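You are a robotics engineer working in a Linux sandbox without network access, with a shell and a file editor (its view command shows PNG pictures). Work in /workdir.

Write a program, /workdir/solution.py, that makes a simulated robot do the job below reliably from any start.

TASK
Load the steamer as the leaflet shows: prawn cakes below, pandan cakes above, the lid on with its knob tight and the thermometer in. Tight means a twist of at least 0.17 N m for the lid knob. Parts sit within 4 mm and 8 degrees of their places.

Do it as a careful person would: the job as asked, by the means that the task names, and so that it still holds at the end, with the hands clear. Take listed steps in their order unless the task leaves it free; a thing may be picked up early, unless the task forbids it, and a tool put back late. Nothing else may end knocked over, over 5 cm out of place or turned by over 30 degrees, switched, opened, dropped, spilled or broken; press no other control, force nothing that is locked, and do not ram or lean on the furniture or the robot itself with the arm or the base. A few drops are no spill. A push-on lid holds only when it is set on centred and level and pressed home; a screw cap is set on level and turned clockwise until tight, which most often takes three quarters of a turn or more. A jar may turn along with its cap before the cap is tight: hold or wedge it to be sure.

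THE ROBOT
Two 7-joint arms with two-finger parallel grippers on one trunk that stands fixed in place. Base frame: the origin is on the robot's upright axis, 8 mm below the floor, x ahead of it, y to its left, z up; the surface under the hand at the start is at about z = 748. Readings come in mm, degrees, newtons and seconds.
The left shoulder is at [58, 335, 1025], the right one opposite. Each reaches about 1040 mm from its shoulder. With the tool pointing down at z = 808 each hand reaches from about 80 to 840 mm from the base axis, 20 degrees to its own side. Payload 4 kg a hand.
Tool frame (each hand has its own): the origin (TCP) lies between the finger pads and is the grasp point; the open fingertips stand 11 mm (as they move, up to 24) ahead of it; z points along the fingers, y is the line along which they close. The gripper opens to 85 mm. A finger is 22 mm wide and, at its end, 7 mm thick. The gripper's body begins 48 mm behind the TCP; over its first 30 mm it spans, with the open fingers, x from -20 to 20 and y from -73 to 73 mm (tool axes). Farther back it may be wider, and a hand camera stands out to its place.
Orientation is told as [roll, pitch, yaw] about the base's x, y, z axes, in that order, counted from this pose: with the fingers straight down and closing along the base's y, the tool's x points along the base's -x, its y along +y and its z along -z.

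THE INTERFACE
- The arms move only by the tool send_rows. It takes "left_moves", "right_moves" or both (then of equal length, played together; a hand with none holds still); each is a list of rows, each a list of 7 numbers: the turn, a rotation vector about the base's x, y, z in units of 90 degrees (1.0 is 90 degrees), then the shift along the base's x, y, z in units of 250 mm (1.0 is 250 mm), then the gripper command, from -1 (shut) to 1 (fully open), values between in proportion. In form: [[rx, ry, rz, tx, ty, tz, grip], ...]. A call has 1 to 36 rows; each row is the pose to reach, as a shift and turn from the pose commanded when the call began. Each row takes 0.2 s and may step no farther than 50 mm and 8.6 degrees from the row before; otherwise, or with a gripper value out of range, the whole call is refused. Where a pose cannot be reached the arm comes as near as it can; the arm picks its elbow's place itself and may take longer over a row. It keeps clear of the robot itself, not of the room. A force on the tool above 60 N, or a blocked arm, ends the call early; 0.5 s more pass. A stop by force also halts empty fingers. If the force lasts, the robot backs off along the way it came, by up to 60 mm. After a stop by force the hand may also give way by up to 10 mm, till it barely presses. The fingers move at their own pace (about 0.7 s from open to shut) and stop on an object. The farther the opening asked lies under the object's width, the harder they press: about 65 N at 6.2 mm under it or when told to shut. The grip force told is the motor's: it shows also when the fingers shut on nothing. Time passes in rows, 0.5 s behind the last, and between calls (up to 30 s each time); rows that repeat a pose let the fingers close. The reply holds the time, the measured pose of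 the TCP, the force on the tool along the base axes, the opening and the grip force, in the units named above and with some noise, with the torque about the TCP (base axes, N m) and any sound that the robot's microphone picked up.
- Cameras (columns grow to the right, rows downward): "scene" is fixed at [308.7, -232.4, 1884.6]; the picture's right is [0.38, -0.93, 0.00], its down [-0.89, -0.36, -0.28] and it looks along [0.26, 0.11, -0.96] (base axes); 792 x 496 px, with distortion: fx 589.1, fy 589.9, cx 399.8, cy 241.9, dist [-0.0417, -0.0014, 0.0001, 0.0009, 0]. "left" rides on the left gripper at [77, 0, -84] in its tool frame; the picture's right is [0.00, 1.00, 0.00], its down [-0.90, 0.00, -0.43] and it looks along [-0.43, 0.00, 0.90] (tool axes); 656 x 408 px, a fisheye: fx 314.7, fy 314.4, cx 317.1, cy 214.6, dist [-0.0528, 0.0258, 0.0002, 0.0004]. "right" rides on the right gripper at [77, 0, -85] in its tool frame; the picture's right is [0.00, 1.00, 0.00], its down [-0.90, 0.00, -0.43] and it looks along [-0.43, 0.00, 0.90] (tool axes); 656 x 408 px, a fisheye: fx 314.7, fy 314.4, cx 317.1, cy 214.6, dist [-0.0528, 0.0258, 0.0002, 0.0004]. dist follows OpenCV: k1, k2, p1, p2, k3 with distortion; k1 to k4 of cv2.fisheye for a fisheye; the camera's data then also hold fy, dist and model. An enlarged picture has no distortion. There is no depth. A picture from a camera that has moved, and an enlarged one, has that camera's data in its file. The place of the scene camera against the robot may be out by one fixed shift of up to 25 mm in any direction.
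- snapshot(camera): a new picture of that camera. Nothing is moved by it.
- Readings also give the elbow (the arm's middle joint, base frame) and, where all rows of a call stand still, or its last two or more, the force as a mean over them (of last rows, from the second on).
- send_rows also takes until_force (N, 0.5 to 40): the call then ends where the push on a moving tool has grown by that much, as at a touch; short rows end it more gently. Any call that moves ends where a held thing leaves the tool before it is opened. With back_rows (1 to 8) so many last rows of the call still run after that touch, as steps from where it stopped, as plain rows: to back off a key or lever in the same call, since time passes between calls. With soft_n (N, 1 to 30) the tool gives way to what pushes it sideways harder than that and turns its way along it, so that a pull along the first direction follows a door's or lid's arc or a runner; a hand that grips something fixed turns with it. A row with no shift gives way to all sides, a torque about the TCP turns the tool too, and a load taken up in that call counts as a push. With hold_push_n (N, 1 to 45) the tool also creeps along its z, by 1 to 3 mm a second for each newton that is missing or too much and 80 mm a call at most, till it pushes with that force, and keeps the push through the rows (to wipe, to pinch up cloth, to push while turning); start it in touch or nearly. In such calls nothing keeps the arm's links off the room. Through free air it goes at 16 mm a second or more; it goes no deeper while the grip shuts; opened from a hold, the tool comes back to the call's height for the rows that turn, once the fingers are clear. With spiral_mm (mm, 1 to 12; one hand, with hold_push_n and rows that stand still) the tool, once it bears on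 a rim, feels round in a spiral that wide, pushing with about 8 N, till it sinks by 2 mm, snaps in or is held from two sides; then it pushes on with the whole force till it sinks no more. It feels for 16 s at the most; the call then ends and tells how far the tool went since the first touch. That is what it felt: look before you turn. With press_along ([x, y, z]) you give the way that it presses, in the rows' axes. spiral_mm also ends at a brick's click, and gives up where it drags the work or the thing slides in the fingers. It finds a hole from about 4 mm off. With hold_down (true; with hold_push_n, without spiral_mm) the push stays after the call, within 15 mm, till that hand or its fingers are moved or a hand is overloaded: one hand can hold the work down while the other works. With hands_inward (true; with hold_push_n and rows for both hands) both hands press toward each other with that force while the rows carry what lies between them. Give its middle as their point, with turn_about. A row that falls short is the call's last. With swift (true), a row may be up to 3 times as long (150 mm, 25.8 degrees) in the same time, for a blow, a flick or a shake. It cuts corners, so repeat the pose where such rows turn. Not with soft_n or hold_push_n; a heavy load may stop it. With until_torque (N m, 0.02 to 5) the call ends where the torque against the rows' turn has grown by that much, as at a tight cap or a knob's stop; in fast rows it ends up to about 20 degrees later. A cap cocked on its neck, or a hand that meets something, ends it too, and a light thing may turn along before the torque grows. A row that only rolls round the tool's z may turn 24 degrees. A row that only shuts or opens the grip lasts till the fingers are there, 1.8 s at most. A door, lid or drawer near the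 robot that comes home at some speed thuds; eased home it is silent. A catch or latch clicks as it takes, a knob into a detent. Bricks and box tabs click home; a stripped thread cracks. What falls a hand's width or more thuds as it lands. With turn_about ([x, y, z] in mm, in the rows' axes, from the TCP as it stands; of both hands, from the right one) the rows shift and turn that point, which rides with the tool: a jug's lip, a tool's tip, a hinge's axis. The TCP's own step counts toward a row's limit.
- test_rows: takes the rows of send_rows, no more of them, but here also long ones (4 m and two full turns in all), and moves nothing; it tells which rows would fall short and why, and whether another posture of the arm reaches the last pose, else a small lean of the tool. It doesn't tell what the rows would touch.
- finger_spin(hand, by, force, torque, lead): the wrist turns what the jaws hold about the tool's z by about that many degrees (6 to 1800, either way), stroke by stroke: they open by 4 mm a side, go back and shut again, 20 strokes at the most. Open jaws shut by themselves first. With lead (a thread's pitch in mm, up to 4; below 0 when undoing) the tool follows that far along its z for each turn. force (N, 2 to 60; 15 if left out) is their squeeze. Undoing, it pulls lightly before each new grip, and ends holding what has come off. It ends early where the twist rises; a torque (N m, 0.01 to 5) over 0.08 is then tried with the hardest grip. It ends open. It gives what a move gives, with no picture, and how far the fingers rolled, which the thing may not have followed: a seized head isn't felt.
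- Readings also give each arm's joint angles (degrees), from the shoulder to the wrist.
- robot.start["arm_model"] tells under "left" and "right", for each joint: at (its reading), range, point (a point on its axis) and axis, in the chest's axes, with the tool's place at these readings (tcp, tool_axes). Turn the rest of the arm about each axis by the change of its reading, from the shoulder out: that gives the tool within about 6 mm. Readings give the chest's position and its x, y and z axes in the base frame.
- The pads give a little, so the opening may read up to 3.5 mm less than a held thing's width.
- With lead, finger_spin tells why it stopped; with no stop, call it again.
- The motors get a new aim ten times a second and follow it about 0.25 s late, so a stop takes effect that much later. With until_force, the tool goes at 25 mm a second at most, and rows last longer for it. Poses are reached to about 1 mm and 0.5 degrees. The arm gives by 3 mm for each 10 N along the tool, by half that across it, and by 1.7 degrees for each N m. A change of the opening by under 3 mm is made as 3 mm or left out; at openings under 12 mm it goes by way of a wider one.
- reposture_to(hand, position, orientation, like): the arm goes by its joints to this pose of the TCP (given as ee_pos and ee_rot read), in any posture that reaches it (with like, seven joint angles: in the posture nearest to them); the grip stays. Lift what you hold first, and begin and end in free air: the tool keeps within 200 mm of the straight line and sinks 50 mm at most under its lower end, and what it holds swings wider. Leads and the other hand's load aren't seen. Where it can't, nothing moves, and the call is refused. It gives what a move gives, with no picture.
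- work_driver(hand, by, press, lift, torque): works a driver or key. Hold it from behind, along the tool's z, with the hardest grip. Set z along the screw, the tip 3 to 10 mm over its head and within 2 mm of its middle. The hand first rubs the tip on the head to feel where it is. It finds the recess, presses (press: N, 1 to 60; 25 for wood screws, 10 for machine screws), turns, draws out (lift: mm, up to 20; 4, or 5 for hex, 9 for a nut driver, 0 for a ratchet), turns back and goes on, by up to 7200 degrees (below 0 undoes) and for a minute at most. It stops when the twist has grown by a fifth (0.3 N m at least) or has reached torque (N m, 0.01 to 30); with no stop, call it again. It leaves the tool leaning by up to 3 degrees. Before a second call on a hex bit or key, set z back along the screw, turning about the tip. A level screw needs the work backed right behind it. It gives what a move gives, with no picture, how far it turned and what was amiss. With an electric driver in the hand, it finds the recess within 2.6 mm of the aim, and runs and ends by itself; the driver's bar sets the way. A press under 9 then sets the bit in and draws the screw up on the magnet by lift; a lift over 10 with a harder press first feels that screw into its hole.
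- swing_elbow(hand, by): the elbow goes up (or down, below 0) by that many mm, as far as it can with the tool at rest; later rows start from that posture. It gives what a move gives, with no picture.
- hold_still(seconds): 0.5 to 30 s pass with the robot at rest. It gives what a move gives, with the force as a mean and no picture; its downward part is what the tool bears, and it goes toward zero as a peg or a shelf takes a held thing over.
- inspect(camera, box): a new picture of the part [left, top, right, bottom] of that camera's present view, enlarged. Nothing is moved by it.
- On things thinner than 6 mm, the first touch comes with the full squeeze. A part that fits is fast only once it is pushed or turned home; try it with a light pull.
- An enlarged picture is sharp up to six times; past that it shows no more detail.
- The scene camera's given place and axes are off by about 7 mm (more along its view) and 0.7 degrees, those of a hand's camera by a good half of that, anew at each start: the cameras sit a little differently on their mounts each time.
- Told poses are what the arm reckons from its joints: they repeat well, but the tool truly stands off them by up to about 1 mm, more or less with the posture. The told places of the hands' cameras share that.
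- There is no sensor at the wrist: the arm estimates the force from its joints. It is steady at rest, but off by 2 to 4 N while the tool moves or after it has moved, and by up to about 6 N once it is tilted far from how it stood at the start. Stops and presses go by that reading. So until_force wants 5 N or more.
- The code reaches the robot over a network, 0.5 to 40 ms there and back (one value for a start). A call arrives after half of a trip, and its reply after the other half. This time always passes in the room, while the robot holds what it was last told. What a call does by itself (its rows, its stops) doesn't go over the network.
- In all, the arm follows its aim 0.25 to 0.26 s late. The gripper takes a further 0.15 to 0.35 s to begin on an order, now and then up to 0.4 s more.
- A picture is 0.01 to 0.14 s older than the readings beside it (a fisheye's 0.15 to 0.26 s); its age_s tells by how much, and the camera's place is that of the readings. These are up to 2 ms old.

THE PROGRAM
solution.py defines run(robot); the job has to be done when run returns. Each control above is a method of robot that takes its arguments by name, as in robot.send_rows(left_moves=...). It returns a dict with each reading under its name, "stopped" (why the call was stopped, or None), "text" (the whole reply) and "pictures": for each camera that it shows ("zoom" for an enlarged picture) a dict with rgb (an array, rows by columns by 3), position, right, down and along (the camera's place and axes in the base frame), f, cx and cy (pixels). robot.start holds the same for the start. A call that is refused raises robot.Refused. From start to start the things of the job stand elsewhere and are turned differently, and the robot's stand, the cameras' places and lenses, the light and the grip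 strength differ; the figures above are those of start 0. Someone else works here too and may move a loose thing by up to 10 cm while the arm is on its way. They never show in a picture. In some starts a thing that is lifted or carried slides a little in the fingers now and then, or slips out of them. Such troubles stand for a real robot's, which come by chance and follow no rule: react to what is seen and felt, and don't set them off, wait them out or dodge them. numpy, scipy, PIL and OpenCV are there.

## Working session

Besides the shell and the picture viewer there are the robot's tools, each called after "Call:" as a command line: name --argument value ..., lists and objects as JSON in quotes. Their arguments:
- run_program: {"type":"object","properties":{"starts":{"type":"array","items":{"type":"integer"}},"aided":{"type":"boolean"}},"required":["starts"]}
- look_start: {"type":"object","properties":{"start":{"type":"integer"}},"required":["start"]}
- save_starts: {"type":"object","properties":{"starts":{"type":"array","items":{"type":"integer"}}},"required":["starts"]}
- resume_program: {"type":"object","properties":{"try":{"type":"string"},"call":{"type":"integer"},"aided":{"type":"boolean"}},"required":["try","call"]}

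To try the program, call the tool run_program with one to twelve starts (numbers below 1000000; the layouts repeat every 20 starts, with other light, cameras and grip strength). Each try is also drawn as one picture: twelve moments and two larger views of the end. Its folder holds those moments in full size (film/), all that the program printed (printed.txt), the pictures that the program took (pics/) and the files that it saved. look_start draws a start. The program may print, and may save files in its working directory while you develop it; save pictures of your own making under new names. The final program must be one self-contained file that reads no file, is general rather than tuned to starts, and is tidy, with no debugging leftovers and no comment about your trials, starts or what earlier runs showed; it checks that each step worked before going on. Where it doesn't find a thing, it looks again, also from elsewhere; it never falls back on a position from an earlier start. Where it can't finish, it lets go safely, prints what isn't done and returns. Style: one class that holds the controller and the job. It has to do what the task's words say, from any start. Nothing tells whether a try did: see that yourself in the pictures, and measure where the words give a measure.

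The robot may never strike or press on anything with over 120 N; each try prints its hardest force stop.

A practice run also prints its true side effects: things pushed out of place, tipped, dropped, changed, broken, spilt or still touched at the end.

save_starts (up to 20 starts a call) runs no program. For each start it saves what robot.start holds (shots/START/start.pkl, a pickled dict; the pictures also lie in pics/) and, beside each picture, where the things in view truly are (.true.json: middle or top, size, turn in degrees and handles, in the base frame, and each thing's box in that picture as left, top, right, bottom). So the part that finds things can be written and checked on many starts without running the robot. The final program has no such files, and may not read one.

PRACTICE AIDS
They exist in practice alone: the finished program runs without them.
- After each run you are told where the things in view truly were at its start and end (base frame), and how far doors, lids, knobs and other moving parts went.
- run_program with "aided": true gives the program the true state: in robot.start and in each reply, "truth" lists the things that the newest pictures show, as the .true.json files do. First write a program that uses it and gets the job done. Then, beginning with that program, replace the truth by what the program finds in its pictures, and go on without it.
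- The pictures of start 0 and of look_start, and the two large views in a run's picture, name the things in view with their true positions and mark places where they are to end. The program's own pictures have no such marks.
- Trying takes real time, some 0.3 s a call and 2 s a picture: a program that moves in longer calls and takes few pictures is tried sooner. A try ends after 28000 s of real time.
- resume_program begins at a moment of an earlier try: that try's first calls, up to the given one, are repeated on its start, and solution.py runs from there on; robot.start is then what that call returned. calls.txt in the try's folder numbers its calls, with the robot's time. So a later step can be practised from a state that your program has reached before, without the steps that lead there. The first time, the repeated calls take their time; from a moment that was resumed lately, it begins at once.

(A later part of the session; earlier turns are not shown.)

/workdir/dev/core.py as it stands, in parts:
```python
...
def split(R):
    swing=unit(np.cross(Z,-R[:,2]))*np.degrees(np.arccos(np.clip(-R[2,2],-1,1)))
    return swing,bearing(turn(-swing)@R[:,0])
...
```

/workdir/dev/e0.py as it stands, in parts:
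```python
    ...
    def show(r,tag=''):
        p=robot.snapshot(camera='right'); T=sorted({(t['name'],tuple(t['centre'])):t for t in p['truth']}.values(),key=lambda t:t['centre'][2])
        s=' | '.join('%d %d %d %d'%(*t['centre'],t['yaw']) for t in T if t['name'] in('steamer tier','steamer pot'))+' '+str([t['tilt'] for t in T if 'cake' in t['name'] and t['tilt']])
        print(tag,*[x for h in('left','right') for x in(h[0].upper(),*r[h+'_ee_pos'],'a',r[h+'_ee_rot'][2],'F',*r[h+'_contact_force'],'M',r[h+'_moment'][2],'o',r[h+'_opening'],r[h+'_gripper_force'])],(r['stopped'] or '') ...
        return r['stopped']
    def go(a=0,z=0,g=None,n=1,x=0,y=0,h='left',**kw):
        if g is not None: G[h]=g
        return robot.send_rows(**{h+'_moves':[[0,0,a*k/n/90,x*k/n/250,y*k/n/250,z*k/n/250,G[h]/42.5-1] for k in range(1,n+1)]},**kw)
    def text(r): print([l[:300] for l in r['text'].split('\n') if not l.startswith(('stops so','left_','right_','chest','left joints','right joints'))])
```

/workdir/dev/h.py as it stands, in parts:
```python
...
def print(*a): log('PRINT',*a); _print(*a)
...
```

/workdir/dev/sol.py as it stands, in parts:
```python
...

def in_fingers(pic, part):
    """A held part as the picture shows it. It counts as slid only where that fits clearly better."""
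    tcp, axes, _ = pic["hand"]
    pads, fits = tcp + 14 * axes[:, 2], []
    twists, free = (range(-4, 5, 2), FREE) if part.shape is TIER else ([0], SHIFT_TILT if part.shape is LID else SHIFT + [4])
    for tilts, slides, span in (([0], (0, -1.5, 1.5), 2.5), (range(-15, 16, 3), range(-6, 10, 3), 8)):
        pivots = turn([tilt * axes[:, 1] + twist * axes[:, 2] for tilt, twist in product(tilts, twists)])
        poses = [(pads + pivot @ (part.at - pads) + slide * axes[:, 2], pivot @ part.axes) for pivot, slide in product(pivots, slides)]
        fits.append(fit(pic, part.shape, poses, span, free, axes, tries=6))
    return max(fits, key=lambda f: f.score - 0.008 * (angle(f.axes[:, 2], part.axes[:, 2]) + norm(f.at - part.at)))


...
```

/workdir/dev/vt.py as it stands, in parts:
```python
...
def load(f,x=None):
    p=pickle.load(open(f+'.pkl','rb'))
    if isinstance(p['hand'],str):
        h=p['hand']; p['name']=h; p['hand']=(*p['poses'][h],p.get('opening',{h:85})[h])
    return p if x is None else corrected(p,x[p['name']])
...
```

```bash
cd /workdir && for r in 028 029 030 031 032 033 034; do echo "== $r"; cut -c1-170 runs/${r}_start18/printed.txt | head -12; done; grep -A1 -B3 "TRUTH" runs/036_start310/log.txt | grep TRUTH | cut -c1-170 | head -20
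```

```text
== 028
[457.0, -115.3, 965.1] [0.4, -0.2, -128.9] [0.5, 2.2, 4.0] 0.15 33.9  |  pot [456, -116, 783] -96 t0 |  lid [456, -115, 915] -98 t0 | knob [456, -115, 945] -112 t0 []
[456.9, -115.2, 965.1] [0.5, -0.2, -136.5] [-0.5, 2.1, 4.7] 0.25 33.9  |  pot [456, -116, 783] -96 t0 |  lid [456, -115, 915] -98 t0 | knob [456, -115, 945] -120 t0 []
[456.9, -115.2, 965.0] [0.4, -0.1, -144.5] [-0.9, 2.2, 4.5] 0.27 33.9  |  pot [456, -116, 783] -96 t0 |  lid [456, -115, 915] -98 t0 | knob [456, -115, 945] -128 t0 []
[456.9, -115.1, 965.0] [0.5, -0.1, -152.6] [-2.2, 2.1, 6.2] 0.21 33.9  |  pot [456, -116, 783] -96 t0 |  lid [456, -115, 915] -98 t0 | knob [456, -115, 945] -136 t0 []
[458.4, -114.5, 965.8] [0.4, -0.1, -153.4] [2.5, 1.9, -0.1] 0.13 33.9 stopped in row 1 (left hand): the force on the tool passed its limit a |  pot [458, -113, 783] -95 t
[458.4, -114.2, 966.0] [-0.1, -0.5, -161.6] [1.8, 0.2, 1.8] 0.14 33.9  |  pot [458, -113, 783] -95 t0 |  lid [461, -111, 919] -102 t7 | knob [459, -114, 949] -145 t7 []
[458.4, -114.2, 966.0] [0.0, -0.3, -169.5] [3.9, 0.5, 3.5] 0.04 33.9  |  pot [458, -113, 783] -95 t0 |  lid [461, -112, 919] -103 t6 | knob [459, -114, 949] -153 t6 []
[458.4, -114.2, 966.0] [-0.2, -0.2, -177.3] [4.2, 3.4, 3.3] 0.18 33.9  |  pot [458, -113, 783] -95 t0 |  lid [461, -112, 919] -103 t6 | knob [459, -114, 949] -161 t6 []
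[458.2, -114.5, 965.8] [-0.5, -0.1, 174.4] [4.1, 1.0, 1.2] 0.12 33.9  |  pot [458, -113, 783] -95 t0 |  lid [461, -113, 919] -103 t6 | knob [459, -115, 948] -169 t6 []
[458.3, -114.4, 965.8] [-0.8, -0.4, 166.5] [4.3, 1.2, 2.7] 0.16 33.9  |  pot [458, -113, 783] -95 t0 |  lid [461, -113, 919] -103 t6 | knob [459, -115, 948] -177 t6 []
[458.5, -114.0, 966.0] [-0.7, -0.2, 158.5] [1.6, 1.3, 2.0] 0.24 33.9  |  pot [458, -113, 783] -95 t0 |  lid [461, -113, 919] -103 t6 | knob [459, -114, 949] 175 t5 []
[458.6, -113.8, 965.9] [-0.7, 0.0, 150.5] [3.7, 1.3, 2.3] 0.1 33.9  |  pot [458, -113, 783] -95 t0 |  lid [461, -113, 919] -103 t5 | knob [459, -114, 949] 166 t5 []
== 029
[447.1, -117.5, 964.1] -82.9 5.1 -0.79  | [450, -120, 783] -89 t0 | [446, -123, 915] -75 t0 | [446, -123, 945] -86 t0
[453.7, -114.2, 964.2] -96.8 5.8 0.03  | [452, -119, 783] -92 t0 | [452, -119, 915] -87 t0 | [452, -119, 945] -101 t0
[454.7, -114.6, 963.8] -112.8 5.3 0.13  | [452, -119, 783] -92 t0 | [452, -119, 915] -88 t0 | [452, -119, 945] -117 t0
[455.4, -115.3, 964.1] -128.8 6.6 -0.02  | [452, -119, 783] -92 t0 | [451, -119, 915] -88 t0 | [451, -119, 945] -133 t0
[455.6, -115.3, 964.0] -144.8 6.1 0.07  | [452, -119, 783] -92 t0 | [451, -118, 915] -89 t0 | [451, -118, 945] -149 t0
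[455.5, -116.2, 964.0] -160.6 3.0 0.2  | [452, -119, 783] -92 t0 | [450, -118, 915] -89 t0 | [450, -118, 945] -164 t0
[455.8, -117.2, 964.3] -176.6 4.9 0.05  | [452, -119, 783] -92 t0 | [450, -118, 916] -89 t0 | [450, -118, 945] 180 t0
[455.9, -117.5, 964.4] 167.2 4.4 0.08  | [452, -118, 783] -92 t0 | [450, -117, 916] -89 t0 | [450, -117, 946] 163 t0
== 030
[456.9, -115.2, 965.1] -128.9 -4.1 0.16 33.9  | [456, -116, 783] -96 t0 | [456, -115, 915] -97 t0 | [456, -115, 945] -112 t0
[457.1, -115.1, 966.9] -144.6 -0.4 0.06 33.9  | [456, -116, 783] -95 t0 | [456, -115, 915] -97 t0 | [457, -115, 947] -128 t0
[456.8, -115.0, 966.7] -160.7 0.7 0.03 33.9  | [456, -116, 783] -95 t0 | [456, -115, 915] -97 t0 | [457, -115, 947] -144 t0
[457.1, -115.3, 967.6] -176.7 -0.4 0.1 33.9  | [456, -116, 783] -95 t0 | [456, -115, 915] -97 t0 | [457, -116, 948] -160 t0
[457.1, -114.7, 966.8] 167.1 1.9 -0.01 33.9  | [456, -116, 783] -95 t0 | [456, -115, 915] -97 t0 | [457, -115, 947] -176 t0
[456.8, -114.8, 966.9] 151.2 0.4 0.12 33.9  | [456, -116, 783] -95 t0 | [457, -116, 915] -97 t0 | [456, -116, 947] 168 t0
== 031
[456.9, -115.2, 965.0] -144.6 -1.1 0.14 33.9  | [456, -116, 783] -96 t0 | [456, -115, 915] -98 t0 | [456, -115, 945] -128 t0
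[456.9, -115.1, 965.0] -160.9 -0.4 0.06 33.9  | [456, -116, 783] -96 t0 | [456, -115, 915] -98 t0 | [456, -115, 945] -144 t0
[456.9, -115.0, 965.0] -176.6 -0.2 0.25 33.9  | [456, -116, 783] -96 t0 | [456, -115, 915] -98 t0 | [456, -115, 945] -160 t0
[456.9, -114.9, 964.9] 167.0 0.3 0.25 33.9  | [456, -116, 783] -96 t0 | [456, -115, 915] -98 t0 | [456, -115, 945] -176 t0
[457.2, -115.2, 968.3] 151.3 -4.0 0.06 33.9  | [456, -116, 783] -96 t0 | [457, -116, 919] -98 t0 | [457, -116, 949] 168 t0
[457.1, -115.4, 967.6] 135.4 -3.1 -0.02 33.9  | [456, -116, 783] -96 t0 | [457, -116, 918] -98 t0 | [457, -116, 948] 152 t0
== 032
[456.9, -115.2, 965.0] -144.7 3.8 0.27 33.9  | [456, -116, 783] -96 t0 | [456, -115, 915] -98 t0 | [456, -115, 945] -128 t0
[457.6, -114.7, 963.2] -160.7 0.4 0.13 33.9  | [459, -112, 783] -95 t0 | [457, -115, 915] -98 t0 | [457, -115, 945] -143 t0
[457.6, -114.7, 963.1] -176.9 1.1 0.04 33.9  | [459, -112, 783] -95 t0 | [457, -115, 915] -98 t0 | [457, -115, 945] -160 t0
[457.6, -114.8, 963.1] 167.2 0.2 0.21 33.9  | [459, -112, 783] -95 t0 | [457, -115, 915] -98 t0 | [457, -115, 945] -175 t0
[456.9, -115.0, 966.8] 151.4 -3.4 0.02 33.9  | [459, -112, 783] -95 t0 | [457, -115, 919] -98 t0 | [456, -115, 949] 169 t0
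== 033
seated 40 -3
[452.9, -115.0, 968.7] -89.3 10.2 -0.09 35.1  | [454, -121, 783] -97 t0 | [450, -121, 918] -83 t4 | [452, -121, 948] -94 t4
[455.9, -116.0, 968.6] -128.5 8.7 0.03 35.1  | [454, -121, 783] -97 t0 | [449, -121, 918] -83 t4 | [451, -121, 948] -134 t4
[456.3, -117.8, 968.0] 171.7 4.2 0.18 34.8  | [452, -118, 783] -99 t0 | [448, -118, 919] -86 t4 | [450, -118, 948] 166 t4
[454.8, -114.1, 968.8] -82.6 -0.2 0.07 34.8  | [455, -120, 783] -100 t0 | [453, -120, 919] -89 t3 | [454, -120, 949] -89 t2
seated -50 -3
[457.5, -116.8, 968.0] -178.8 7.2 0.07 34.8  | [453, -119, 783] -101 t0 | [451, -117, 915] -92 t0 | [451, -117, 945] 175 t0
[456.0, -119.1, 968.2] 141.1 6.1 0.14 34.8  | [453, -118, 783] -101 t0 | [451, -116, 915] -92 t0 | [451, -116, 945] 135 t0
[452.7, -118.3, 968.2] 81.2 7.6 0.21 34.8  | [454, -115, 783] -102 t0 | [453, -113, 915] -92 t0 | [453, -113, 945] 75 t0
[458.2, -113.7, 968.1] -172.8 2.5 0.02 34.8  | [454, -115, 783] -102 t0 | [452, -115, 915] -91 t0 | [452, -115, 945] -179 t0
seated 10 -3
[456.3, -113.6, 968.6] -118.9 9.0 0.11 34.8  | [454, -117, 783] -101 t0 | [453, -119, 915] -92 t0 | [453, -119, 945] -125 t0
== 034
0 [457.0, -115.2, 965.1] [0.1, 2.1, 5.0] [-0.28, 0.18, 0.16] [448.7, -182.4, 939.3] [-1.5, 0.2, 1.5] [-0.04, 0.09, -0.22] [0.5, -0.2, -131.4] 29.8 []
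1 [456.9, -115.3, 965.1] [-1.4, 2.9, 4.4] [-0.3, 0.03, 0.1] [448.7, -182.4, 939.3] [-1.4, 0.2, 1.5] [-0.05, 0.1, -0.21] [0.4, -0.1, -134.5] 30.1 []
2 [456.9, -115.2, 965.1] [-1.2, 3.2, 4.7] [-0.21, -0.02, 0.2] [448.8, -182.4, 939.3] [-1.4, 0.2, 1.5] [-0.04, 0.1, -0.21] [0.5, -0.1, -137.6] 30.3 []
3 [456.9, -115.2, 965.0] [-1.7, 1.8, 4.6] [-0.36, -0.16, 0.28] [448.8, -182.4, 939.3] [-1.5, 0.1, 1.5] [-0.04, 0.09, -0.23] [0.5, -0.1, -140.8] 31.2 []
4 [456.9, -115.2, 965.0] [-1.6, 1.0, 4.9] [-0.11, -0.09, 0.31] [448.8, -182.4, 939.3] [-1.4, 0.1, 1.5] [-0.05, 0.1, -0.21] [0.5, -0.1, -143.5] 30.2 []
5 [456.9, -115.2, 965.0] [-1.7, 0.3, 6.1] [-0.05, -0.21, 0.27] [448.8, -182.4, 939.3] [-1.5, 0.1, 1.5] [-0.03, 0.09, -0.22] [0.5, -0.1, -146.5] 30.8 []
6 [456.9, -115.2, 965.0] [-1.0, -0.6, 5.0] [-0.08, 0.07, 0.21] [448.7, -182.4, 939.3] [-1.4, 0.2, 1.5] [-0.04, 0.1, -0.21] [0.4, 0.0, -149.4] 30.6 []
7 [456.9, -115.1, 965.0] [-2.6, 0.8, 6.1] [-0.05, -0.27, 0.18] [448.7, -182.4, 939.3] [-1.5, 0.3, 1.6] [-0.05, 0.09, -0.23] [0.5, 0.0, -152.5] 30.5 []
8 [456.9, -115.1, 965.0] [-1.2, 2.7, 4.6] [-0.37, 0.04, 0.27] [448.7, -182.4, 939.3] [-1.4, 0.2, 1.6] [-0.05, 0.11, -0.21] [0.5, 0.0, -155.6] 30.5 []
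9 [456.9, -115.1, 965.0] [-0.1, 2.2, 3.9] [-0.18, 0.21, 0.27] [448.7, -182.4, 939.3] [-1.5, 0.2, 1.6] [-0.06, 0.1, -0.22] [0.5, 0.0, -158.4] 31.0 []
10 [456.9, -115.1, 965.0] [-1.6, 1.2, 4.1] [-0.12, 0.02, 0.26] [448.8, -182.4, 939.3] [-1.4, 0.2, 1.6] [-0.06, 0.1, -0.22] [0.5, 0.0, -161.4] 30.4 []
11 [456.9, -115.0, 965.0] [-1.8, 1.6, 5.2] [-0.15, -0.1, 0.25] [448.7, -182.4, 939.3] [-1.5, 0.2, 1.5] [-0.05, 0.1, -0.22] [0.5, 0.0, -164.5] 30.7 []
 374   543 #307 TRUTH 433 2 768 96 t0 | 433 1 821 -84 t0 | 433 1 859 -84 t0 | 431 1 900 -84 t0 | 431 1 930 -78 t0 [0, 0, 0, 0, 0, 0, 0, 0, 0, 0] S0 48
 376   544 #309 TRUTH 433 2 768 96 t0 | 433 1 821 -84 t0 | 433 1 859 -84 t0 | 431 1 900 -84 t0 | 431 1 930 -78 t0 [0, 0, 0, 0, 0, 0, 0, 0, 0, 0] S0 48
 380   548 #313 TRUTH 433 2 768 96 t0 | 433 1 821 -84 t0 | 433 1 859 -84 t0 | 431 1 900 -84 t0 | 431 1 930 -78 t0 [0, 0, 0, 0, 0, 0, 0, 0, 0, 0] S0 48
 387   557 #318 TRUTH 433 2 768 96 t0 | 433 1 821 -84 t0 | 433 1 859 -84 t0 | 431 1 900 -84 t0 | 431 1 930 -78 t0 [0, 0, 0, 0, 0, 0, 0, 0, 0, 0] S0 48
 392   560 #321 TRUTH 433 2 768 96 t0 | 433 1 821 -84 t0 | 432 1 859 -84 t0 | 430 2 900 -83 t0 | 430 2 930 -78 t0 [0, 0, 0, 0, 0, 0, 0, 0, 0, 0] S0 30
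 397   560 #323 TRUTH 433 2 768 96 t0 | 433 1 821 -84 t0 | 432 1 859 -84 t0 | 430 1 900 -84 t0 | 430 1 930 -88 t0 [0, 0, 0, 0, 0, 0, 0, 0, 0, 0] S0 30
 400   562 #325 TRUTH 433 2 768 96 t0 | 433 1 821 -84 t0 | 432 1 859 -84 t0 | 430 1 903 -84 t0 | 430 1 932 -88 t0 [0, 0, 0, 0, 0, 0, 0, 0, 0, 0] S10 30
 406   565 #327 TRUTH 433 2 768 96 t0 | 433 1 821 -84 t0 | 432 2 859 -84 t0 | 431 1 903 -84 t0 | 431 1 933 82 t0 [0, 0, 0, 0, 0, 0, 0, 0, 0, 0] S10 30
 409   566 #329 TRUTH 433 2 768 96 t0 | 433 1 821 -84 t0 | 432 2 859 -84 t0 | 430 1 900 -84 t0 | 430 1 930 82 t0 [0, 0, 0, 0, 0, 0, 0, 0, 0, 0] S200 30
 412   567 #331 TRUTH 433 2 768 96 t0 | 433 1 821 -84 t0 | 432 2 859 -84 t0 | 430 1 900 -84 t0 | 430 1 930 82 t0 [0, 0, 0, 0, 0, 0, 0, 0, 0, 0] S200 44
 416   572 #334 TRUTH 433 2 768 96 t0 | 433 1 821 -84 t0 | 432 2 859 -84 t0 | 430 1 900 -84 t0 | 430 1 930 82 t0 [0, 0, 0, 0, 0, 0, 0, 0, 0, 0] S200 44
 420   573 #336 TRUTH 433 2 768 96 t0 | 433 1 821 -84 t0 | 432 2 859 -84 t0 | 430 1 900 -84 t0 | 430 1 930 82 t0 [0, 0, 0, 0, 0, 0, 0, 0, 0, 0] S200 30
 425   574 #338 TRUTH 433 2 768 96 t0 | 433 1 821 -84 t0 | 432 2 859 -84 t0 | 430 1 900 -84 t0 | 430 1 930 72 t0 [0, 0, 0, 0, 0, 0, 0, 0, 0, 0] S200 30
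 429   575 #340 TRUTH 433 2 768 96 t0 | 430 1 821 -84 t0 | 429 1 859 -84 t0 | 430 1 903 -83 t0 | 430 1 932 72 t0 [0, 0, 0, 0, 0, 0, 0, 0, 0, 0] S210 30
 439   578 #342 TRUTH 433 2 768 96 t0 | 430 1 821 -84 t0 | 430 1 859 -84 t0 | 432 1 904 -86 t0 | 432 2 933 -118 t0 [0, 0, 0, 0, 0, 0, 0, 0, 0, 0] S210 30
 443   579 #344 TRUTH 433 2 768 96 t0 | 430 1 821 -84 t0 | 430 1 859 -84 t0 | 430 0 901 -84 t0 | 430 0 929 -118 t0 [0, 0, 0, 0, 0, 0, 0, 0, 0, 0] S400 30
 448   580 #346 TRUTH 433 2 768 96 t0 | 430 1 821 -84 t0 | 430 1 859 -84 t0 | 430 0 900 -84 t0 | 430 0 929 -118 t0 [0, 0, 0, 0, 0, 0, 0, 0, 0, 0] S400 44
 454   585 #349 TRUTH 433 2 768 96 t0 | 430 1 821 -84 t0 | 430 1 859 -84 t0 | 430 0 900 -84 t0 | 430 0 929 -118 t0 [0, 0, 0, 0, 0, 0, 0, 0, 0, 0] S400 44
 461   586 #351 TRUTH 433 2 768 96 t0 | 430 1 821 -84 t0 | 430 1 859 -84 t0 | 429 1 900 -83 t0 | 429 1 929 -118 t0 [0, 0, 0, 0, 0, 0, 0, 0, 0, 0] S400 30
 467   587 #353 TRUTH 433 2 768 96 t0 | 430 1 821 -84 t0 | 430 1 859 -84 t0 | 430 1 900 -83 t0 | 430 1 929 -128 t0 [0, 0, 0, 0, 0, 0, 0, 0, 0, 0] S400 30
```

```bash
cd /workdir/dev && cat > tk.py <<'E'
"""stack truth at the start of steps 9, 10, 11"""
import sys,pickle,glob,numpy as np
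for d in sorted(sum((glob.glob(f'/workdir/runs/{r}*') for r in sys.argv[1:]),[])):
    step=0; done=set(); out=[]
    for l in open(d+'/log.txt'):
        if ' STEP ' in l: step=int(l.split('STEP')[1].split()[0])
        if ' PIC ' in l and step in(9,10) and step not in done:
            done.add(step)
            n=int(l.split('PIC')[1].split()[0]); T=pickle.load(open(f'{d}/p{n:03d}.pkl','rb'))['truth'] or []
            T=sorted({(t['name'],tuple(t['centre'])):t for t in T if t['name'] in('steamer pot','steamer tier','steamer lid')}.values(),key=lambda t:t['centre'][2])
            if step==9: p=T[0]
            out.append(' '.join('(%d %d y%d)'%(*np.subtract(t['centre'],p['centre'])[:2],(t['yaw']-p['yaw']+18)%36-18) for t in T)+(' yaws %s'%[int((t['yaw']-p['yaw'])%360) for t in T] if step==9 else ''))
    print(d.split('/')[-1],*out,sep=' ; ')
E
python3 tk.py 020 026 035
```

```text
020_start0 ; (0 0 y0) (1 2 y0) (0 2 y1) (0 0 y1) yaws [0, 0, 1, 1] ; (1 0 y-1) (3 0 y-1) (3 0 y14) (1 -1 y14)
020_start1
020_start14
020_start2 ; (0 0 y0) (0 -2 y1) (1 -3 y2) (-1 -4 y3) yaws [0, 1, 2, 3] ; (0 -4 y0) (-1 -6 y-1) (-2 -7 y-6) (-3 -8 y-5)
020_start3 ; (0 0 y0) (2 -1 y0) (2 -1 y0) (1 0 y0) yaws [0, 0, 0, 0] ; (1 -2 y-10) (0 -1 y1) (-1 -2 y-8) (1 1 y3)
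020_start4 ; (0 0 y0) (1 -2 y2) (0 -3 y3) (-2 -2 y2) yaws [0, 2, 3, 2]
026_start10
026_start15 ; (0 0 y0) (0 -1 y2) (-1 0 y2) (-1 1 y-1) yaws [0, 2, 2, 359] ; (0 0 y0) (0 -1 y2) (0 1 y1) (1 1 y-3)
026_start16 ; (0 0 y0) (0 -1 y2) (-1 -2 y1) (-1 0 y4) yaws [0, 2, 1, 4] ; (0 0 y0) (0 -1 y2) (0 0 y3) (1 0 y1)
026_start18 ; (0 0 y0) (1 -1 y0) (0 -1 y0) (0 1 y-2) yaws [0, 0, 72, 358] ; (1 2 y0) (1 1 y1) (2 0 y0) (4 0 y-5)
026_start19 ; (0 0 y0) (0 0 y0) (-1 0 y0) (-1 0 y2) yaws [0, 0, 0, 2] ; (-1 1 y0) (-1 2 y1) (1 1 y1) (2 1 y-3)
026_start2 ; (0 0 y0) (0 0 y2) (1 -1 y1) (-1 -1 y-1) yaws [0, 2, 1, 359] ; (0 0 y0) (0 0 y2) (0 -1 y1) (1 -2 y-2)
026_start6 ; (0 0 y0) (2 1 y0) (2 1 y0) (1 2 y-1) yaws [0, 0, 0, 359] ; (0 0 y0) (2 1 y0) (2 2 y0) (3 2 y-3)
026_start8 ; (0 0 y0) (0 1 y0) (0 0 y0) (-2 0 y-2) yaws [0, 288, 0, 358] ; (0 0 y0) (0 1 y0) (-1 2 y-1) (0 1 y-6)
035_start300 ; (0 0 y0) (-1 2 y-3) (-2 1 y-3) (-2 0 y-6) yaws [0, 357, 357, 354] ; (0 0 y0) (-1 1 y-3) (-1 2 y-3) (0 0 y-7)
035_start301 ; (0 0 y0) (0 0 y-1) (1 -1 y-1) (0 0 y1) yaws [0, 71, 359, 1] ; (0 0 y0) (0 0 y-1) (0 0 y-1) (2 0 y-1)
035_start303 ; (0 0 y0) (0 -1 y0) (2 0 y-1) (2 2 y0) yaws [0, 0, 359, 0] ; (0 0 y0) (2 1 y-1) (2 3 y-1) (3 2 y-2)
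035_start304 ; (0 0 y0) (-1 0 y1) (-1 0 y2) (-2 0 y5) yaws [0, 1, 2, 5] ; (2 -12 y-2) (3 -14 y-1) (2 -17 y-1) (9 -14 y-11)
035_start305 ; (0 0 y0) (0 -1 y-2) (0 -1 y-2) (-1 1 y-3) yaws [0, 358, 70, 357] ; (0 0 y0) (0 1 y-2) (-1 2 y-3) (0 0 y-5)
035_start307 ; (0 0 y0) (-1 0 y1) (-1 -1 y1) (-2 -1 y2) yaws [0, 289, 1, 2] ; (0 0 y0) (-1 0 y1) (0 0 y0) (1 0 y-3)
035_start308 ; (0 0 y0) (-1 1 y0) (-1 0 y0) (-2 1 y1) yaws [0, 288, 0, 1] ; (1 -12 y-1) (2 -15 y-2) (2 -17 y-2) (3 -17 y-12)
035_start309 ; (0 0 y0) (0 1 y2) (0 1 y2) (0 0 y2) yaws [0, 2, 2, 2] ; (0 0 y0) (2 0 y2) (4 1 y3) (3 0 y-1)
035_start310 ; (0 0 y0) (0 -1 y0) (0 -1 y0) (-2 -1 y0) yaws [0, 180, 180, 180] ; (-1 0 y0) (-3 0 y0) (-2 -1 y-1) (0 -1 y-3)
035_start311 ; (0 0 y0) (0 -1 y2) (1 0 y2) (-1 -1 y3) yaws [0, 2, 2, 3] ; (0 0 y0) (0 -1 y2) (0 0 y2) (1 0 y0)
035_start312 ; (0 0 y0) (2 1 y1) (0 1 y0) (-2 1 y0) yaws [0, 73, 0, 0] ; (0 0 y0) (2 1 y1) (0 1 y0) (1 1 y-2)
035_start317 ; (0 0 y0) (1 -1 y0) (0 -1 y0) (0 1 y-2) yaws [0, 0, 0, 358] ; (0 0 y0) (1 0 y0) (2 1 y-2) (3 1 y-7)
```

```bash
cd /workdir && cat dev/e0.py - > solution.py <<'E'
    import sys; sys.stdout=open('log.txt','w',1)
    go(g=44); go(g=22,h='right'); go(z=-2,y=2,h='right')
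    show(go(g=0,h='right'),'pinch')
    show(go(z=3,x=2,n=2,h='right'),'up3')
    r=go(z=2,x=2); show(r,'left up'); P=np.array(r['left_ee_pos'])
    for k in range(4):
        r=robot.finger_spin(hand='left',by=600,force=20,torque=0.3,lead=1); text(r); show(r,'spin'); print([k for k in r if not k.startswith(('left','right'))])
        P[2]-=r.get('fingers rolled',600)/360; d=P-r['left_ee_pos']; go(x=d[0],y=d[1],z=d[2],g=48)
    a=(120-r['left_ee_rot'][2]+180)%360-180; print(r['left_joint angles'])
    show(go(g=0),'shut')
    for k in range(25):
        r=go(-2); show(r,'turn')
        if 'sound' in r['text']: text(r)
E
```

```text
(no output)
```

Call:
resume_program --try "035_start310" --call 317 --aided true

```text
start 310: the program ran to its end; ended at 730 s after 73 calls; force stops 0; side effects: steam lid is still touched; steam knob is still touched; picture: runs/042_start310/film.png
truly, at the start (base frame, mm): steamer pot middle [433.0, 2.0, 768.0], turned 96.0 degrees; steamer tier middle [581.0, 265.0, 753.0], turned -86.0 degrees; prawn rice cake middle [389.0, 381.0, 743.0], turned -162.0 degrees; prawn rice cake middle [326.0, 296.0, 743.0], turned -107.0 degrees; prawn rice cake middle [379.0, 149.0, 743.0], turned -82.0 degrees; prawn rice cake middle [436.0, 313.0, 743.0], turned -79.0 degrees; prawn rice cake middle [316.0, 447.0, 743.0], turned -1.0 degrees; steamer tier middle [592.0, -206.0, 753.0], turned -80.0 degrees; pandan rice cake middle [476.0, 461.0, 743.0], turned 110.0 degrees; pandan rice cake middle [324.0, 215.0, 743.0], turned 73.0 degrees; pandan rice cake middle [409.0, 223.0, 743.0], turned -84.0 degrees; pandan rice cake middle [366.0, -152.0, 743.0], turned 156.0 degrees; pandan rice cake middle [431.0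, -258.0, 743.0], turned -33.0 degrees; steamer lid middle [463.0, -508.0, 756.0], turned 180.0 degrees; thermometer middle [758.0, -352.0, 741.0], turned -19.0 degrees; lid knob middle [715.0, -496.0, 742.0], turned -126.0 degrees
truly, at the end (base frame, mm): steamer pot middle [436.0, 0.0, 768.0], turned 95.0 degrees; steamer tier middle [439.0, 0.0, 821.0], turned -85.0 degrees; steamer tier middle [440.0, -2.0, 859.0], turned -84.0 degrees; steamer lid middle [444.0, -3.0, 903.0], turned -105.0 degrees; thermometer middle [758.0, -352.0, 741.0], turned -19.0 degrees; lid knob middle [442.0, -3.0, 929.0], turned -99.0 degrees; steamer leaflet middle [828.0, -76.0, 863.0], turned -83.0 degrees; thermometer rest middle [623.0, -428.0, 747.0], turned -85.0 degrees
```

```bash
cd /workdir && cut -c1-330 runs/042*/log.txt
```

```text
pinch L 430.2 1.0 950.0 a -131.8 F 0.3 -0.5 1.5 M 0.19 o 44.1 0.2 R 437.9 -65.1 922.0 a 96.0 F 1.7 0.6 1.1 M 0.34 o 15.9 30.8   lid 430 1 900 y-84 t0 knob 430 1 930 y-88 t0 || 433 2 768 96 | 433 1 821 -84 | 432 1 859 -84 []
up3 L 430.3 1.0 950.0 a -131.8 F 0.3 -0.4 1.5 M 0.2 o 44.1 0.1 R 440.5 -65.3 924.8 a 96.1 F 1.4 0.8 0.8 M 0.2 o 15.9 31.2   lid 433 0 902 y-83 t1 knob 433 1 932 y-88 t1 
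left up L 431.5 1.6 952.2 a -131.7 F -0.2 -0.9 0.3 M 0.0 o 44.1 0.0 R 440.3 -65.3 924.7 a 96.0 F 1.4 0.9 0.9 M 0.19 o 15.9 30.8   lid 433 0 902 y-84 t1 knob 433 1 932 y-88 t1 
['time_s: 604.2', 'fingers rolled: 600.0', 'strokes: 4']
spin L 432.4 0.8 955.3 a -11.7 F 0.3 -1.6 0.1 M 0.07 o 51.6 0.0 R 440.3 -65.3 924.8 a 96.1 F 3.1 0.1 -1.3 M 0.47 o 15.9 30.9   lid 433 0 902 y-84 t1 knob 433 1 930 y32 t1 
['stopped', 'text', 'time_s', 'chest position', 'chest axes', 'fingers rolled', 'strokes', 'truth', 'pictures']
['time_s: 663.4', 'fingers rolled: 600.0', 'strokes: 5']
spin L 433.0 0.8 951.7 a 108.4 F 0.3 -1.0 1.5 M -0.02 o 51.9 0.1 R 440.3 -65.3 924.8 a 96.0 F 1.1 0.5 -1.8 M 0.23 o 15.9 31.3   lid 433 0 902 y-84 t1 knob 433 1 928 y152 t1 
['stopped', 'text', 'time_s', 'chest position', 'chest axes', 'fingers rolled', 'strokes', 'truth', 'pictures']
['time_s: 694.8', 'fingers rolled: 234.0', 'strokes: 4', 'stopped: the twist at the wrist rose to the torque asked for']
spin L 437.6 1.5 951.3 a 111.1 F 0.3 -1.9 1.3 M 0.01 o 51.6 0.0 R 438.1 -63.9 925.1 a 96.1 F -3.4 1.4 0.8 M 0.45 o 15.6 30.3 the twist at the wrist rose to the torque asked for  lid 438 1 902 y-91 t1 knob 439 1 928 y-85 t1 || 433 2 768 96 | 435 1 821 -84 | 437 1 859 -84 []
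['stopped', 'text', 'time_s', 'chest position', 'chest axes', 'fingers rolled', 'strokes', 'truth', 'pictures']
['time_s: 708.1', 'fingers rolled: 2.0', 'strokes: 2', 'stopped: the twist at the wrist rose to the torque asked for']
spin L 438.1 3.9 950.5 a 109.1 F 1.2 -1.3 1.7 M 0.14 o 50.7 0.1 R 437.6 -63.5 925.3 a 96.2 F -4.6 -0.8 -1.7 M 0.26 o 15.6 30.8 the twist at the wrist rose to the torque asked for  lid 440 1 902 y-93 t1 knob 440 1 928 y-87 t1 || 434 1 768 96 | 436 1 821 -84 | 439 1 859 -84 []
['stopped', 'text', 'time_s', 'chest position', 'chest axes', 'fingers rolled', 'strokes', 'truth', 'pictures']
[31.2, 31.2, -16.4, 84.0, 10.6, 65.8, 21.3]
shut L 435.4 3.2 949.4 a 109.7 F 6.1 0.8 3.7 M 0.19 o 33.9 30.3 R 437.2 -64.4 924.1 a 96.4 F -5.3 -0.3 -2.2 M 0.5 o 15.6 31.0   lid 438 0 901 y-91 t1 knob 437 0 927 y-85 t1 || 434 1 768 96 | 436 1 821 -84 | 439 0 859 -84 []
turn L 436.3 2.9 949.4 a 108.6 F 6.5 0.0 2.8 M 0.79 o 33.9 31.4 R 436.9 -64.6 924.0 a 95.6 F -6.3 -0.2 -0.8 M 0.15 o 15.6 31.2   lid 438 0 901 y-92 t1 knob 438 0 927 y-86 t1 
turn L 436.9 3.3 949.6 a 106.6 F 8.4 -0.7 3.4 M 0.94 o 33.9 30.2 R 435.9 -64.2 924.1 a 95.6 F -7.0 -0.1 0.1 M 0.3 o 15.6 30.9   lid 439 0 901 y-94 t1 knob 439 0 927 y-88 t1 
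turn L 437.3 3.6 949.7 a 104.9 F 9.4 -0.2 1.9 M 0.93 o 33.9 31.0 R 434.6 -63.5 924.0 a 95.5 F -8.6 0.9 0.7 M 0.37 o 15.6 30.6   lid 439 0 902 y-96 t1 knob 439 0 927 y-90 t1 
turn L 437.5 3.9 949.5 a 102.9 F 9.0 -0.8 3.2 M 0.91 o 33.9 30.4 R 434.0 -63.0 923.9 a 95.5 F -10.0 0.7 -0.1 M 0.36 o 15.3 31.1   lid 440 0 901 y-97 t1 knob 439 0 927 y-91 t1 
turn L 437.8 4.0 949.3 a 101.4 F 9.0 0.2 3.1 M 0.98 o 33.9 30.9 R 433.2 -62.8 923.5 a 95.5 F -10.6 1.3 -0.4 M 0.43 o 15.3 30.8   lid 440 0 901 y-98 t1 knob 440 0 927 y-92 t1 
turn L 438.4 4.0 949.7 a 99.2 F 10.2 -0.1 2.3 M 0.99 o 34.5 31.2 R 432.4 -62.6 923.7 a 95.5 F -12.4 1.1 0.3 M 0.42 o 15.3 31.4   lid 440 0 902 y-99 t1 knob 440 0 927 y-93 t1 || 434 1 768 96 | 437 1 821 -84 | 439 0 859 -84 []
turn L 438.4 4.5 949.7 a 97.2 F 10.6 -0.3 3.2 M 1.08 o 34.5 31.2 R 432.3 -62.7 923.7 a 95.5 F -12.6 0.9 0.5 M 0.43 o 15.3 31.0   lid 440 0 902 y-99 t1 knob 440 0 927 y-93 t1 
turn L 438.6 4.9 949.8 a 95.2 F 10.6 0.4 3.0 M 0.91 o 34.5 31.1 R 431.9 -62.6 923.6 a 95.5 F -13.2 0.9 -0.2 M 0.47 o 15.3 31.3   lid 440 0 902 y-100 t1 knob 440 0 927 y-94 t1 
turn L 439.5 4.8 950.2 a 93.6 F 10.4 0.6 3.2 M 0.94 o 34.5 30.7 R 431.3 -62.5 924.0 a 95.4 F -14.5 0.8 0.5 M 0.42 o 14.7 30.5   lid 441 -1 902 y-101 t1 knob 441 -1 928 y-95 t1 || 435 1 768 96 | 437 1 821 -84 | 439 0 859 -84 []
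turn L 440.0 5.2 950.5 a 91.5 F 11.5 -0.2 2.8 M 0.95 o 34.8 30.8 R 430.8 -62.2 924.2 a 95.4 F -14.4 1.0 0.8 M 0.51 o 14.7 31.2   lid 442 -1 902 y-102 t1 knob 441 -1 928 y-96 t1 || 435 1 768 96 | 438 0 821 -84 | 440 0 859 -84 []
turn L 440.6 5.5 950.7 a 89.6 F 12.8 0.8 3.5 M 1.03 o 34.8 30.4 R 430.9 -62.3 924.3 a 95.4 F -14.6 0.3 1.8 M 0.5 o 14.7 30.9   lid 442 -1 902 y-103 t1 knob 441 -1 928 y-96 t1 || 436 1 768 96 | 438 0 821 -84 | 440 0 859 -85 []
turn L 440.7 5.8 950.4 a 87.6 F 13.6 1.8 3.8 M 1.12 o 34.8 30.6 R 430.9 -62.3 924.3 a 95.4 F -14.5 0.5 0.9 M 0.48 o 14.7 30.9   lid 442 -1 902 y-103 t1 knob 441 -1 928 y-96 t1 
turn L 441.0 6.1 950.5 a 85.6 F 13.8 2.4 3.7 M 1.05 o 34.8 30.8 R 430.9 -62.5 924.3 a 95.5 F -14.7 0.0 1.1 M 0.48 o 14.7 30.3   lid 442 -1 902 y-103 t1 knob 441 -1 928 y-96 t1 
turn L 441.3 6.0 950.8 a 83.6 F 14.5 2.0 3.1 M 1.02 o 34.8 30.6 R 430.6 -62.9 924.3 a 95.4 F -14.8 -0.9 1.5 M 0.65 o 14.7 30.8   lid 442 -1 903 y-103 t1 knob 441 -1 929 y-97 t1 || 436 1 768 95 | 438 0 821 -85 | 441 -1 859 -85 []
turn L 441.5 6.3 951.0 a 82.1 F 14.0 2.0 3.4 M 0.97 o 34.8 30.7 R 430.4 -62.8 924.3 a 95.4 F -14.9 -0.7 1.0 M 0.59 o 14.7 31.2   lid 442 -1 903 y-104 t2 knob 442 -1 929 y-97 t2 
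turn L 442.3 6.8 951.8 a 80.3 F 12.7 4.1 4.9 M 1.04 o 34.8 31.0 R 430.3 -62.4 924.5 a 95.5 F -16.8 0.2 1.9 M 0.35 o 14.7 30.3   lid 443 -1 903 y-104 t2 knob 442 -1 929 y-98 t2 || 436 0 768 95 | 439 0 821 -85 | 441 -1 859 -85 []
turn L 442.6 7.0 952.1 a 78.3 F 15.3 3.5 3.5 M 1.19 o 34.8 30.8 R 430.2 -62.7 924.8 a 95.5 F -17.3 -0.3 2.5 M 0.36 o 14.7 31.0   lid 443 -2 903 y-105 t2 knob 442 -2 929 y-98 t2 
turn L 443.4 7.3 952.0 a 76.1 F 16.1 4.0 4.0 M 1.11 o 34.8 30.9 R 430.6 -62.8 924.7 a 95.8 F -15.9 0.3 1.3 M 0.5 o 14.7 30.6   lid 444 -2 903 y-105 t3 knob 442 -2 929 y-99 t3 
turn L 443.8 7.4 952.2 a 73.7 F 17.2 4.3 4.5 M 0.92 o 34.5 30.8 R 430.9 -63.5 924.8 a 95.9 F -15.8 -1.6 2.2 M 0.5 o 14.7 30.7   lid 444 -3 903 y-104 t4 knob 442 -2 929 y-98 t4 || 436 0 768 95 | 439 0 821 -85 | 440 -2 859 -84 []
turn L 444.2 7.8 952.4 a 71.8 F 17.7 4.3 4.8 M 0.92 o 33.9 30.7 R 430.9 -63.5 924.8 a 95.9 F -15.7 -1.7 2.7 M 0.57 o 14.7 30.5   lid 444 -3 903 y-104 t4 knob 442 -2 929 y-98 t4 
turn L 444.6 7.9 952.6 a 70.2 F 19.0 5.2 4.4 M 1.15 o 33.9 30.9 R 430.9 -63.6 924.9 a 95.9 F -16.1 -2.4 2.7 M 0.5 o 14.7 30.7   lid 444 -3 903 y-105 t4 knob 442 -2 929 y-98 t4 
turn L 445.2 8.1 952.4 a 68.2 F 17.7 5.2 5.8 M 1.27 o 33.9 30.1 R 430.9 -63.6 925.0 a 95.9 F -16.3 -2.5 2.8 M 0.43 o 14.7 30.9   lid 444 -3 903 y-105 t4 knob 442 -2 929 y-98 t4 
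turn L 445.6 8.5 952.4 a 66.3 F 19.9 4.4 5.7 M 1.34 o 33.6 31.2 R 430.8 -63.7 924.9 a 95.7 F -16.3 -2.5 2.5 M 0.42 o 14.7 31.3   lid 444 -3 903 y-105 t4 knob 442 -3 929 y-98 t4 
turn L 446.0 8.8 952.6 a 64.6 F 19.6 5.2 6.6 M 1.43 o 33.9 30.8 R 430.7 -63.8 924.9 a 95.7 F -16.8 -2.9 3.0 M 0.39 o 14.7 30.5   lid 444 -3 903 y-105 t4 knob 442 -3 929 y-98 t4 
turn L 446.2 8.8 952.6 a 62.7 F 21.8 5.4 5.8 M 1.5 o 33.9 30.6 R 430.4 -64.0 924.8 a 95.5 F -17.5 -3.9 2.8 M 0.34 o 15.3 30.5   lid 444 -3 903 y-105 t4 knob 442 -3 929 y-99 t4 
```

```bash
cd /workdir && for d in runs/035_*; do echo $d; grep -E "locate look_closely steamer pot|fit in_fingers steamer (tier|lid)|fit grasp steamer (tier|lid)" $d/log.txt | sed -E 's/.*(locate|fit) +([a-z_]+) steamer ([a-z]+) .* tilt ([0-9.]+) score ([0-9.]+) ERR (\[[^]]*\]) yaw ([-0-9.]+) ttilt ([0-9]+)/\2.\3 \6 y\7 t\4\/\8 s\5/; s/ +/ /g; s/look_closely.//; s/in_fingers/f/; s/grasp/g/' | grep -E "^pot|^f\." | awk 'NR==1||NR>2' | tr '\n' ';'; echo; done
```

```text
runs/035_start300
pot [ 0.3 -0.2 0.6] y0.1 t0.0/0 s0.95;f.tier [-0.2 0.7 1. ] y-0.1 t0.4/0 s0.87;f.tier [-0.2 0.7 1. ] y-0.1 t0.4/0 s0.87;f.tier [ 0.8 -0.7 1.6] y-0.6 t0.8/1 s0.79;f.tier [ 0.8 -0.7 1.6] y-0.6 t0.8/1 s0.79;f.lid [-0. 0.7 1.7] y1.4 t0.8/0 s0.78;f.lid [-0.2 1.9 2. ] y1.4 t2.2/0 s0.80;
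runs/035_start301
pot [ 0.2 -0.3 0.5] y-0.2 t0.0/0 s0.95;f.tier [-0.4 -1.2 -0. ] y0.1 t0.5/0 s0.91;f.tier [-0.3 -1.1 -0.1] y0.1 t0.5/0 s0.91;f.tier [-0.1 0.4 0.2] y0.8 t0.5/0 s0.85;f.tier [-0.1 0.3 0.3] y0.8 t0.6/0 s0.85;f.lid [-0.2 0.3 1.7] y-5.0 t0.4/0 s0.84;f.lid [-0.3 0.3 1.6] y-5.0 t0.4/0 s0.84;f.lid [-0.4 0.2 1.5] y-1.5 t0.8/0 s0.79;f.lid [-0.2 0.2 1.5] y-1.5 t0.5/0 s0.79;
runs/035_start303
pot [ 1.6 1. -0.8] y-0.6 t0.0/0 s0.87;f.tier [ 0.3 -0. -0.5] y-0.4 t0.4/1 s0.87;f.tier [ 0.3 -0.1 -0.4] y-0.4 t0.4/1 s0.87;f.tier [ 1.6 1.2 -0.4] y-0.4 t0.7/0 s0.79;f.tier [ 1.6 1.1 -0.4] y-0.4 t0.7/0 s0.79;f.lid [ 1. -0.6 0.4] y0.2 t1.4/0 s0.81;f.lid [ 1.1 -0.7 0.5] y0.2 t1.6/0 s0.80;
runs/035_start304
pot [0.2 0.2 1.6] y1.8 t0.0/0 s0.75;f.tier [0.4 0. 1.6] y-0.1 t0.4/0 s0.90;f.tier [0.4 0. 1.6] y-0.1 t0.4/0 s0.90;f.tier [-0.2 -0. 1.6] y0.0 t0.3/1 s0.82;f.tier [-0.2 -0. 1.6] y0.0 t0.3/1 s0.82;f.lid [0.7 0.4 1.9] y-3.3 t0.8/0 s0.86;f.lid [0.6 0.4 1.9] y-3.3 t0.9/0 s0.86;
runs/035_start305
pot [ 0.3 -1. 0.5] y-2.3 t0.0/0 s0.76;f.tier [0.2 0. 1.4] y0.1 t0.4/0 s0.87;f.tier [ 0.2 -0. 1.4] y0.1 t0.5/0 s0.87;f.tier [-0.2 0.7 1.4] y-0.4 t0.9/1 s0.81;f.tier [-0.2 0.7 1.4] y-0.4 t0.9/1 s0.81;f.lid [0. 0.4 1.5] y1.3 t0.5/0 s0.68;f.lid [-0.3 0.4 0.4] y1.3 t0.8/0 s0.69;
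runs/035_start307
pot [-0.5 0.1 1.6] y-2.5 t0.0/0 s0.79;f.tier [ 0.5 -0.2 1.6] y-0.3 t1.6/1 s0.91;f.tier [ 0.5 -0.1 1.5] y-0.3 t1.6/1 s0.92;f.tier [0.6 1.1 1.8] y-0.4 t0.7/1 s0.81;f.tier [0.6 1.1 1.8] y-0.4 t0.7/1 s0.81;f.lid [0.7 0.6 2. ] y0.2 t0.6/0 s0.77;f.lid [0.7 0.6 2. ] y0.2 t0.6/0 s0.77;
runs/035_start308
pot [ 0.2 -0.1 0.1] y-0.3 t0.0/0 s0.93;f.tier [ 0.4 -0.4 0. ] y0.3 t1.1/1 s0.90;f.tier [ 0.4 -0.4 -0.1] y0.3 t1.1/1 s0.90;f.tier [ 0.1 -0.8 0.2] y0.2 t0.9/1 s0.83;f.tier [ 0.1 -0.8 0.1] y0.1 t0.9/1 s0.83;f.lid [3.4 2.2 5. ] y-1.4 t1.3/0 s0.43;f.lid [ 0.6 -0.3 0.7] y-1.4 t1.1/0 s0.73;
runs/035_start309
pot [ 0.5 0.2 -0. ] y1.8 t0.0/0 s0.73;f.tier [0.3 0.8 0.5] y-0.3 t0.6/0 s0.88;f.tier [0.3 0.8 0.5] y-0.3 t0.6/0 s0.88;f.tier [ 0.9 -0.1 1.9] y0.6 t0.6/1 s0.80;f.tier [0.7 0.1 1.6] y0.5 t0.4/1 s0.80;f.lid [-0.2 1.2 1.7] y0.0 t1.1/0 s0.71;f.lid [-0.2 1.2 1.7] y0.0 t1.1/0 s0.71;
runs/035_start310
pot [-0. -0.9 1.2] y-0.1 t0.0/0 s0.93;f.tier [-0.2 -0.1 1.3] y0.3 t1.1/1 s0.88;f.tier [-0.2 -0.2 1.3] y0.3 t1.1/1 s0.88;f.tier [1. 0.5 0.6] y0.4 t1.1/1 s0.87;f.tier [0.9 0.6 0.5] y0.3 t1.2/1 s0.86;f.lid [1. 1.6 2. ] y0.4 t3.0/0 s0.77;f.lid [1. 1.6 2. ] y0.3 t3.0/0 s0.77;
runs/035_start311
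pot [ 0.6 -0.3 -0.1] y-1.1 t0.0/0 s0.78;f.tier [ 0.9 1.4 -0.1] y0.1 t0.4/0 s0.83;f.tier [ 0.9 1.5 -0.1] y0.1 t0.4/0 s0.83;f.tier [ 0.1 -0. 0.6] y0.8 t0.2/0 s0.81;f.tier [ 0.1 -0.1 0.6] y0.8 t0.2/0 s0.81;f.lid [0.6 0.4 1.2] y2.3 t1.1/0 s0.82;f.lid [0.5 0.4 1.2] y2.3 t1.3/0 s0.82;f.lid [0. 1.1 0.5] y-9.0 t1.7/2 s0.79;f.lid [0.1 1.1 0.3] y-9.1 t1.5/2 s0.80;f.lid [1.5 1.3 1.5] y-0.7 t2.2/0 s0.75;f.lid [1.2 1.7 1.6] y-0.7 t2.5/0 s0.73;
runs/035_start312
pot [ 1.4 -0.3 1.1] y0.4 t0.0/0 s0.95;pot [1. 0.5 1.1] y0.4 t0.0/0 s0.94;f.tier [-0. -0.1 1.1] y0.0 t0.7/0 s0.83;f.tier [-0. -0.1 1.1] y0.0 t0.7/0 s0.83;f.tier [ 1.5 -0.2 1.4] y-0.4 t0.1/0 s0.83;f.tier [ 1.5 -0.2 1.4] y-0.4 t0.1/0 s0.83;f.lid [ 2.1 -0.8 1.9] y12.6 t1.4/0 s0.74;f.lid [3.2 0. 2.8] y12.6 t3.9/0 s0.76;f.lid [1.3 0.4 1.3] y-11.9 t1.2/0 s0.79;f.lid [1.5 0.4 1.3] y-11.9 t0.9/0 s0.81;f.lid [ 1.5 -0.5 1. ] y0.4 t1.6/0 s0.78;f.lid [ 1.5 -0.5 1. ] y0.4 t1.6/0 s0.79;
runs/035_start317
pot [ 1. -0.4 -0.3] y-0.5 t0.0/0 s0.94;f.tier [-0.1 0.2 -0.1] y0.0 t0.6/1 s0.84;f.tier [-0.1 0.1 0. ] y0.1 t0.7/1 s0.83;f.tier [ 1.4 0.2 -0.4] y-0.4 t1.1/1 s0.82;f.tier [ 1.4 0.3 -0.4] y-0.5 t1.1/1 s0.82;f.lid [0.9 0.3 0.3] y1.8 t0.7/0 s0.72;f.lid [0.9 0.3 0.3] y1.8 t0.7/0 s0.72;
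```

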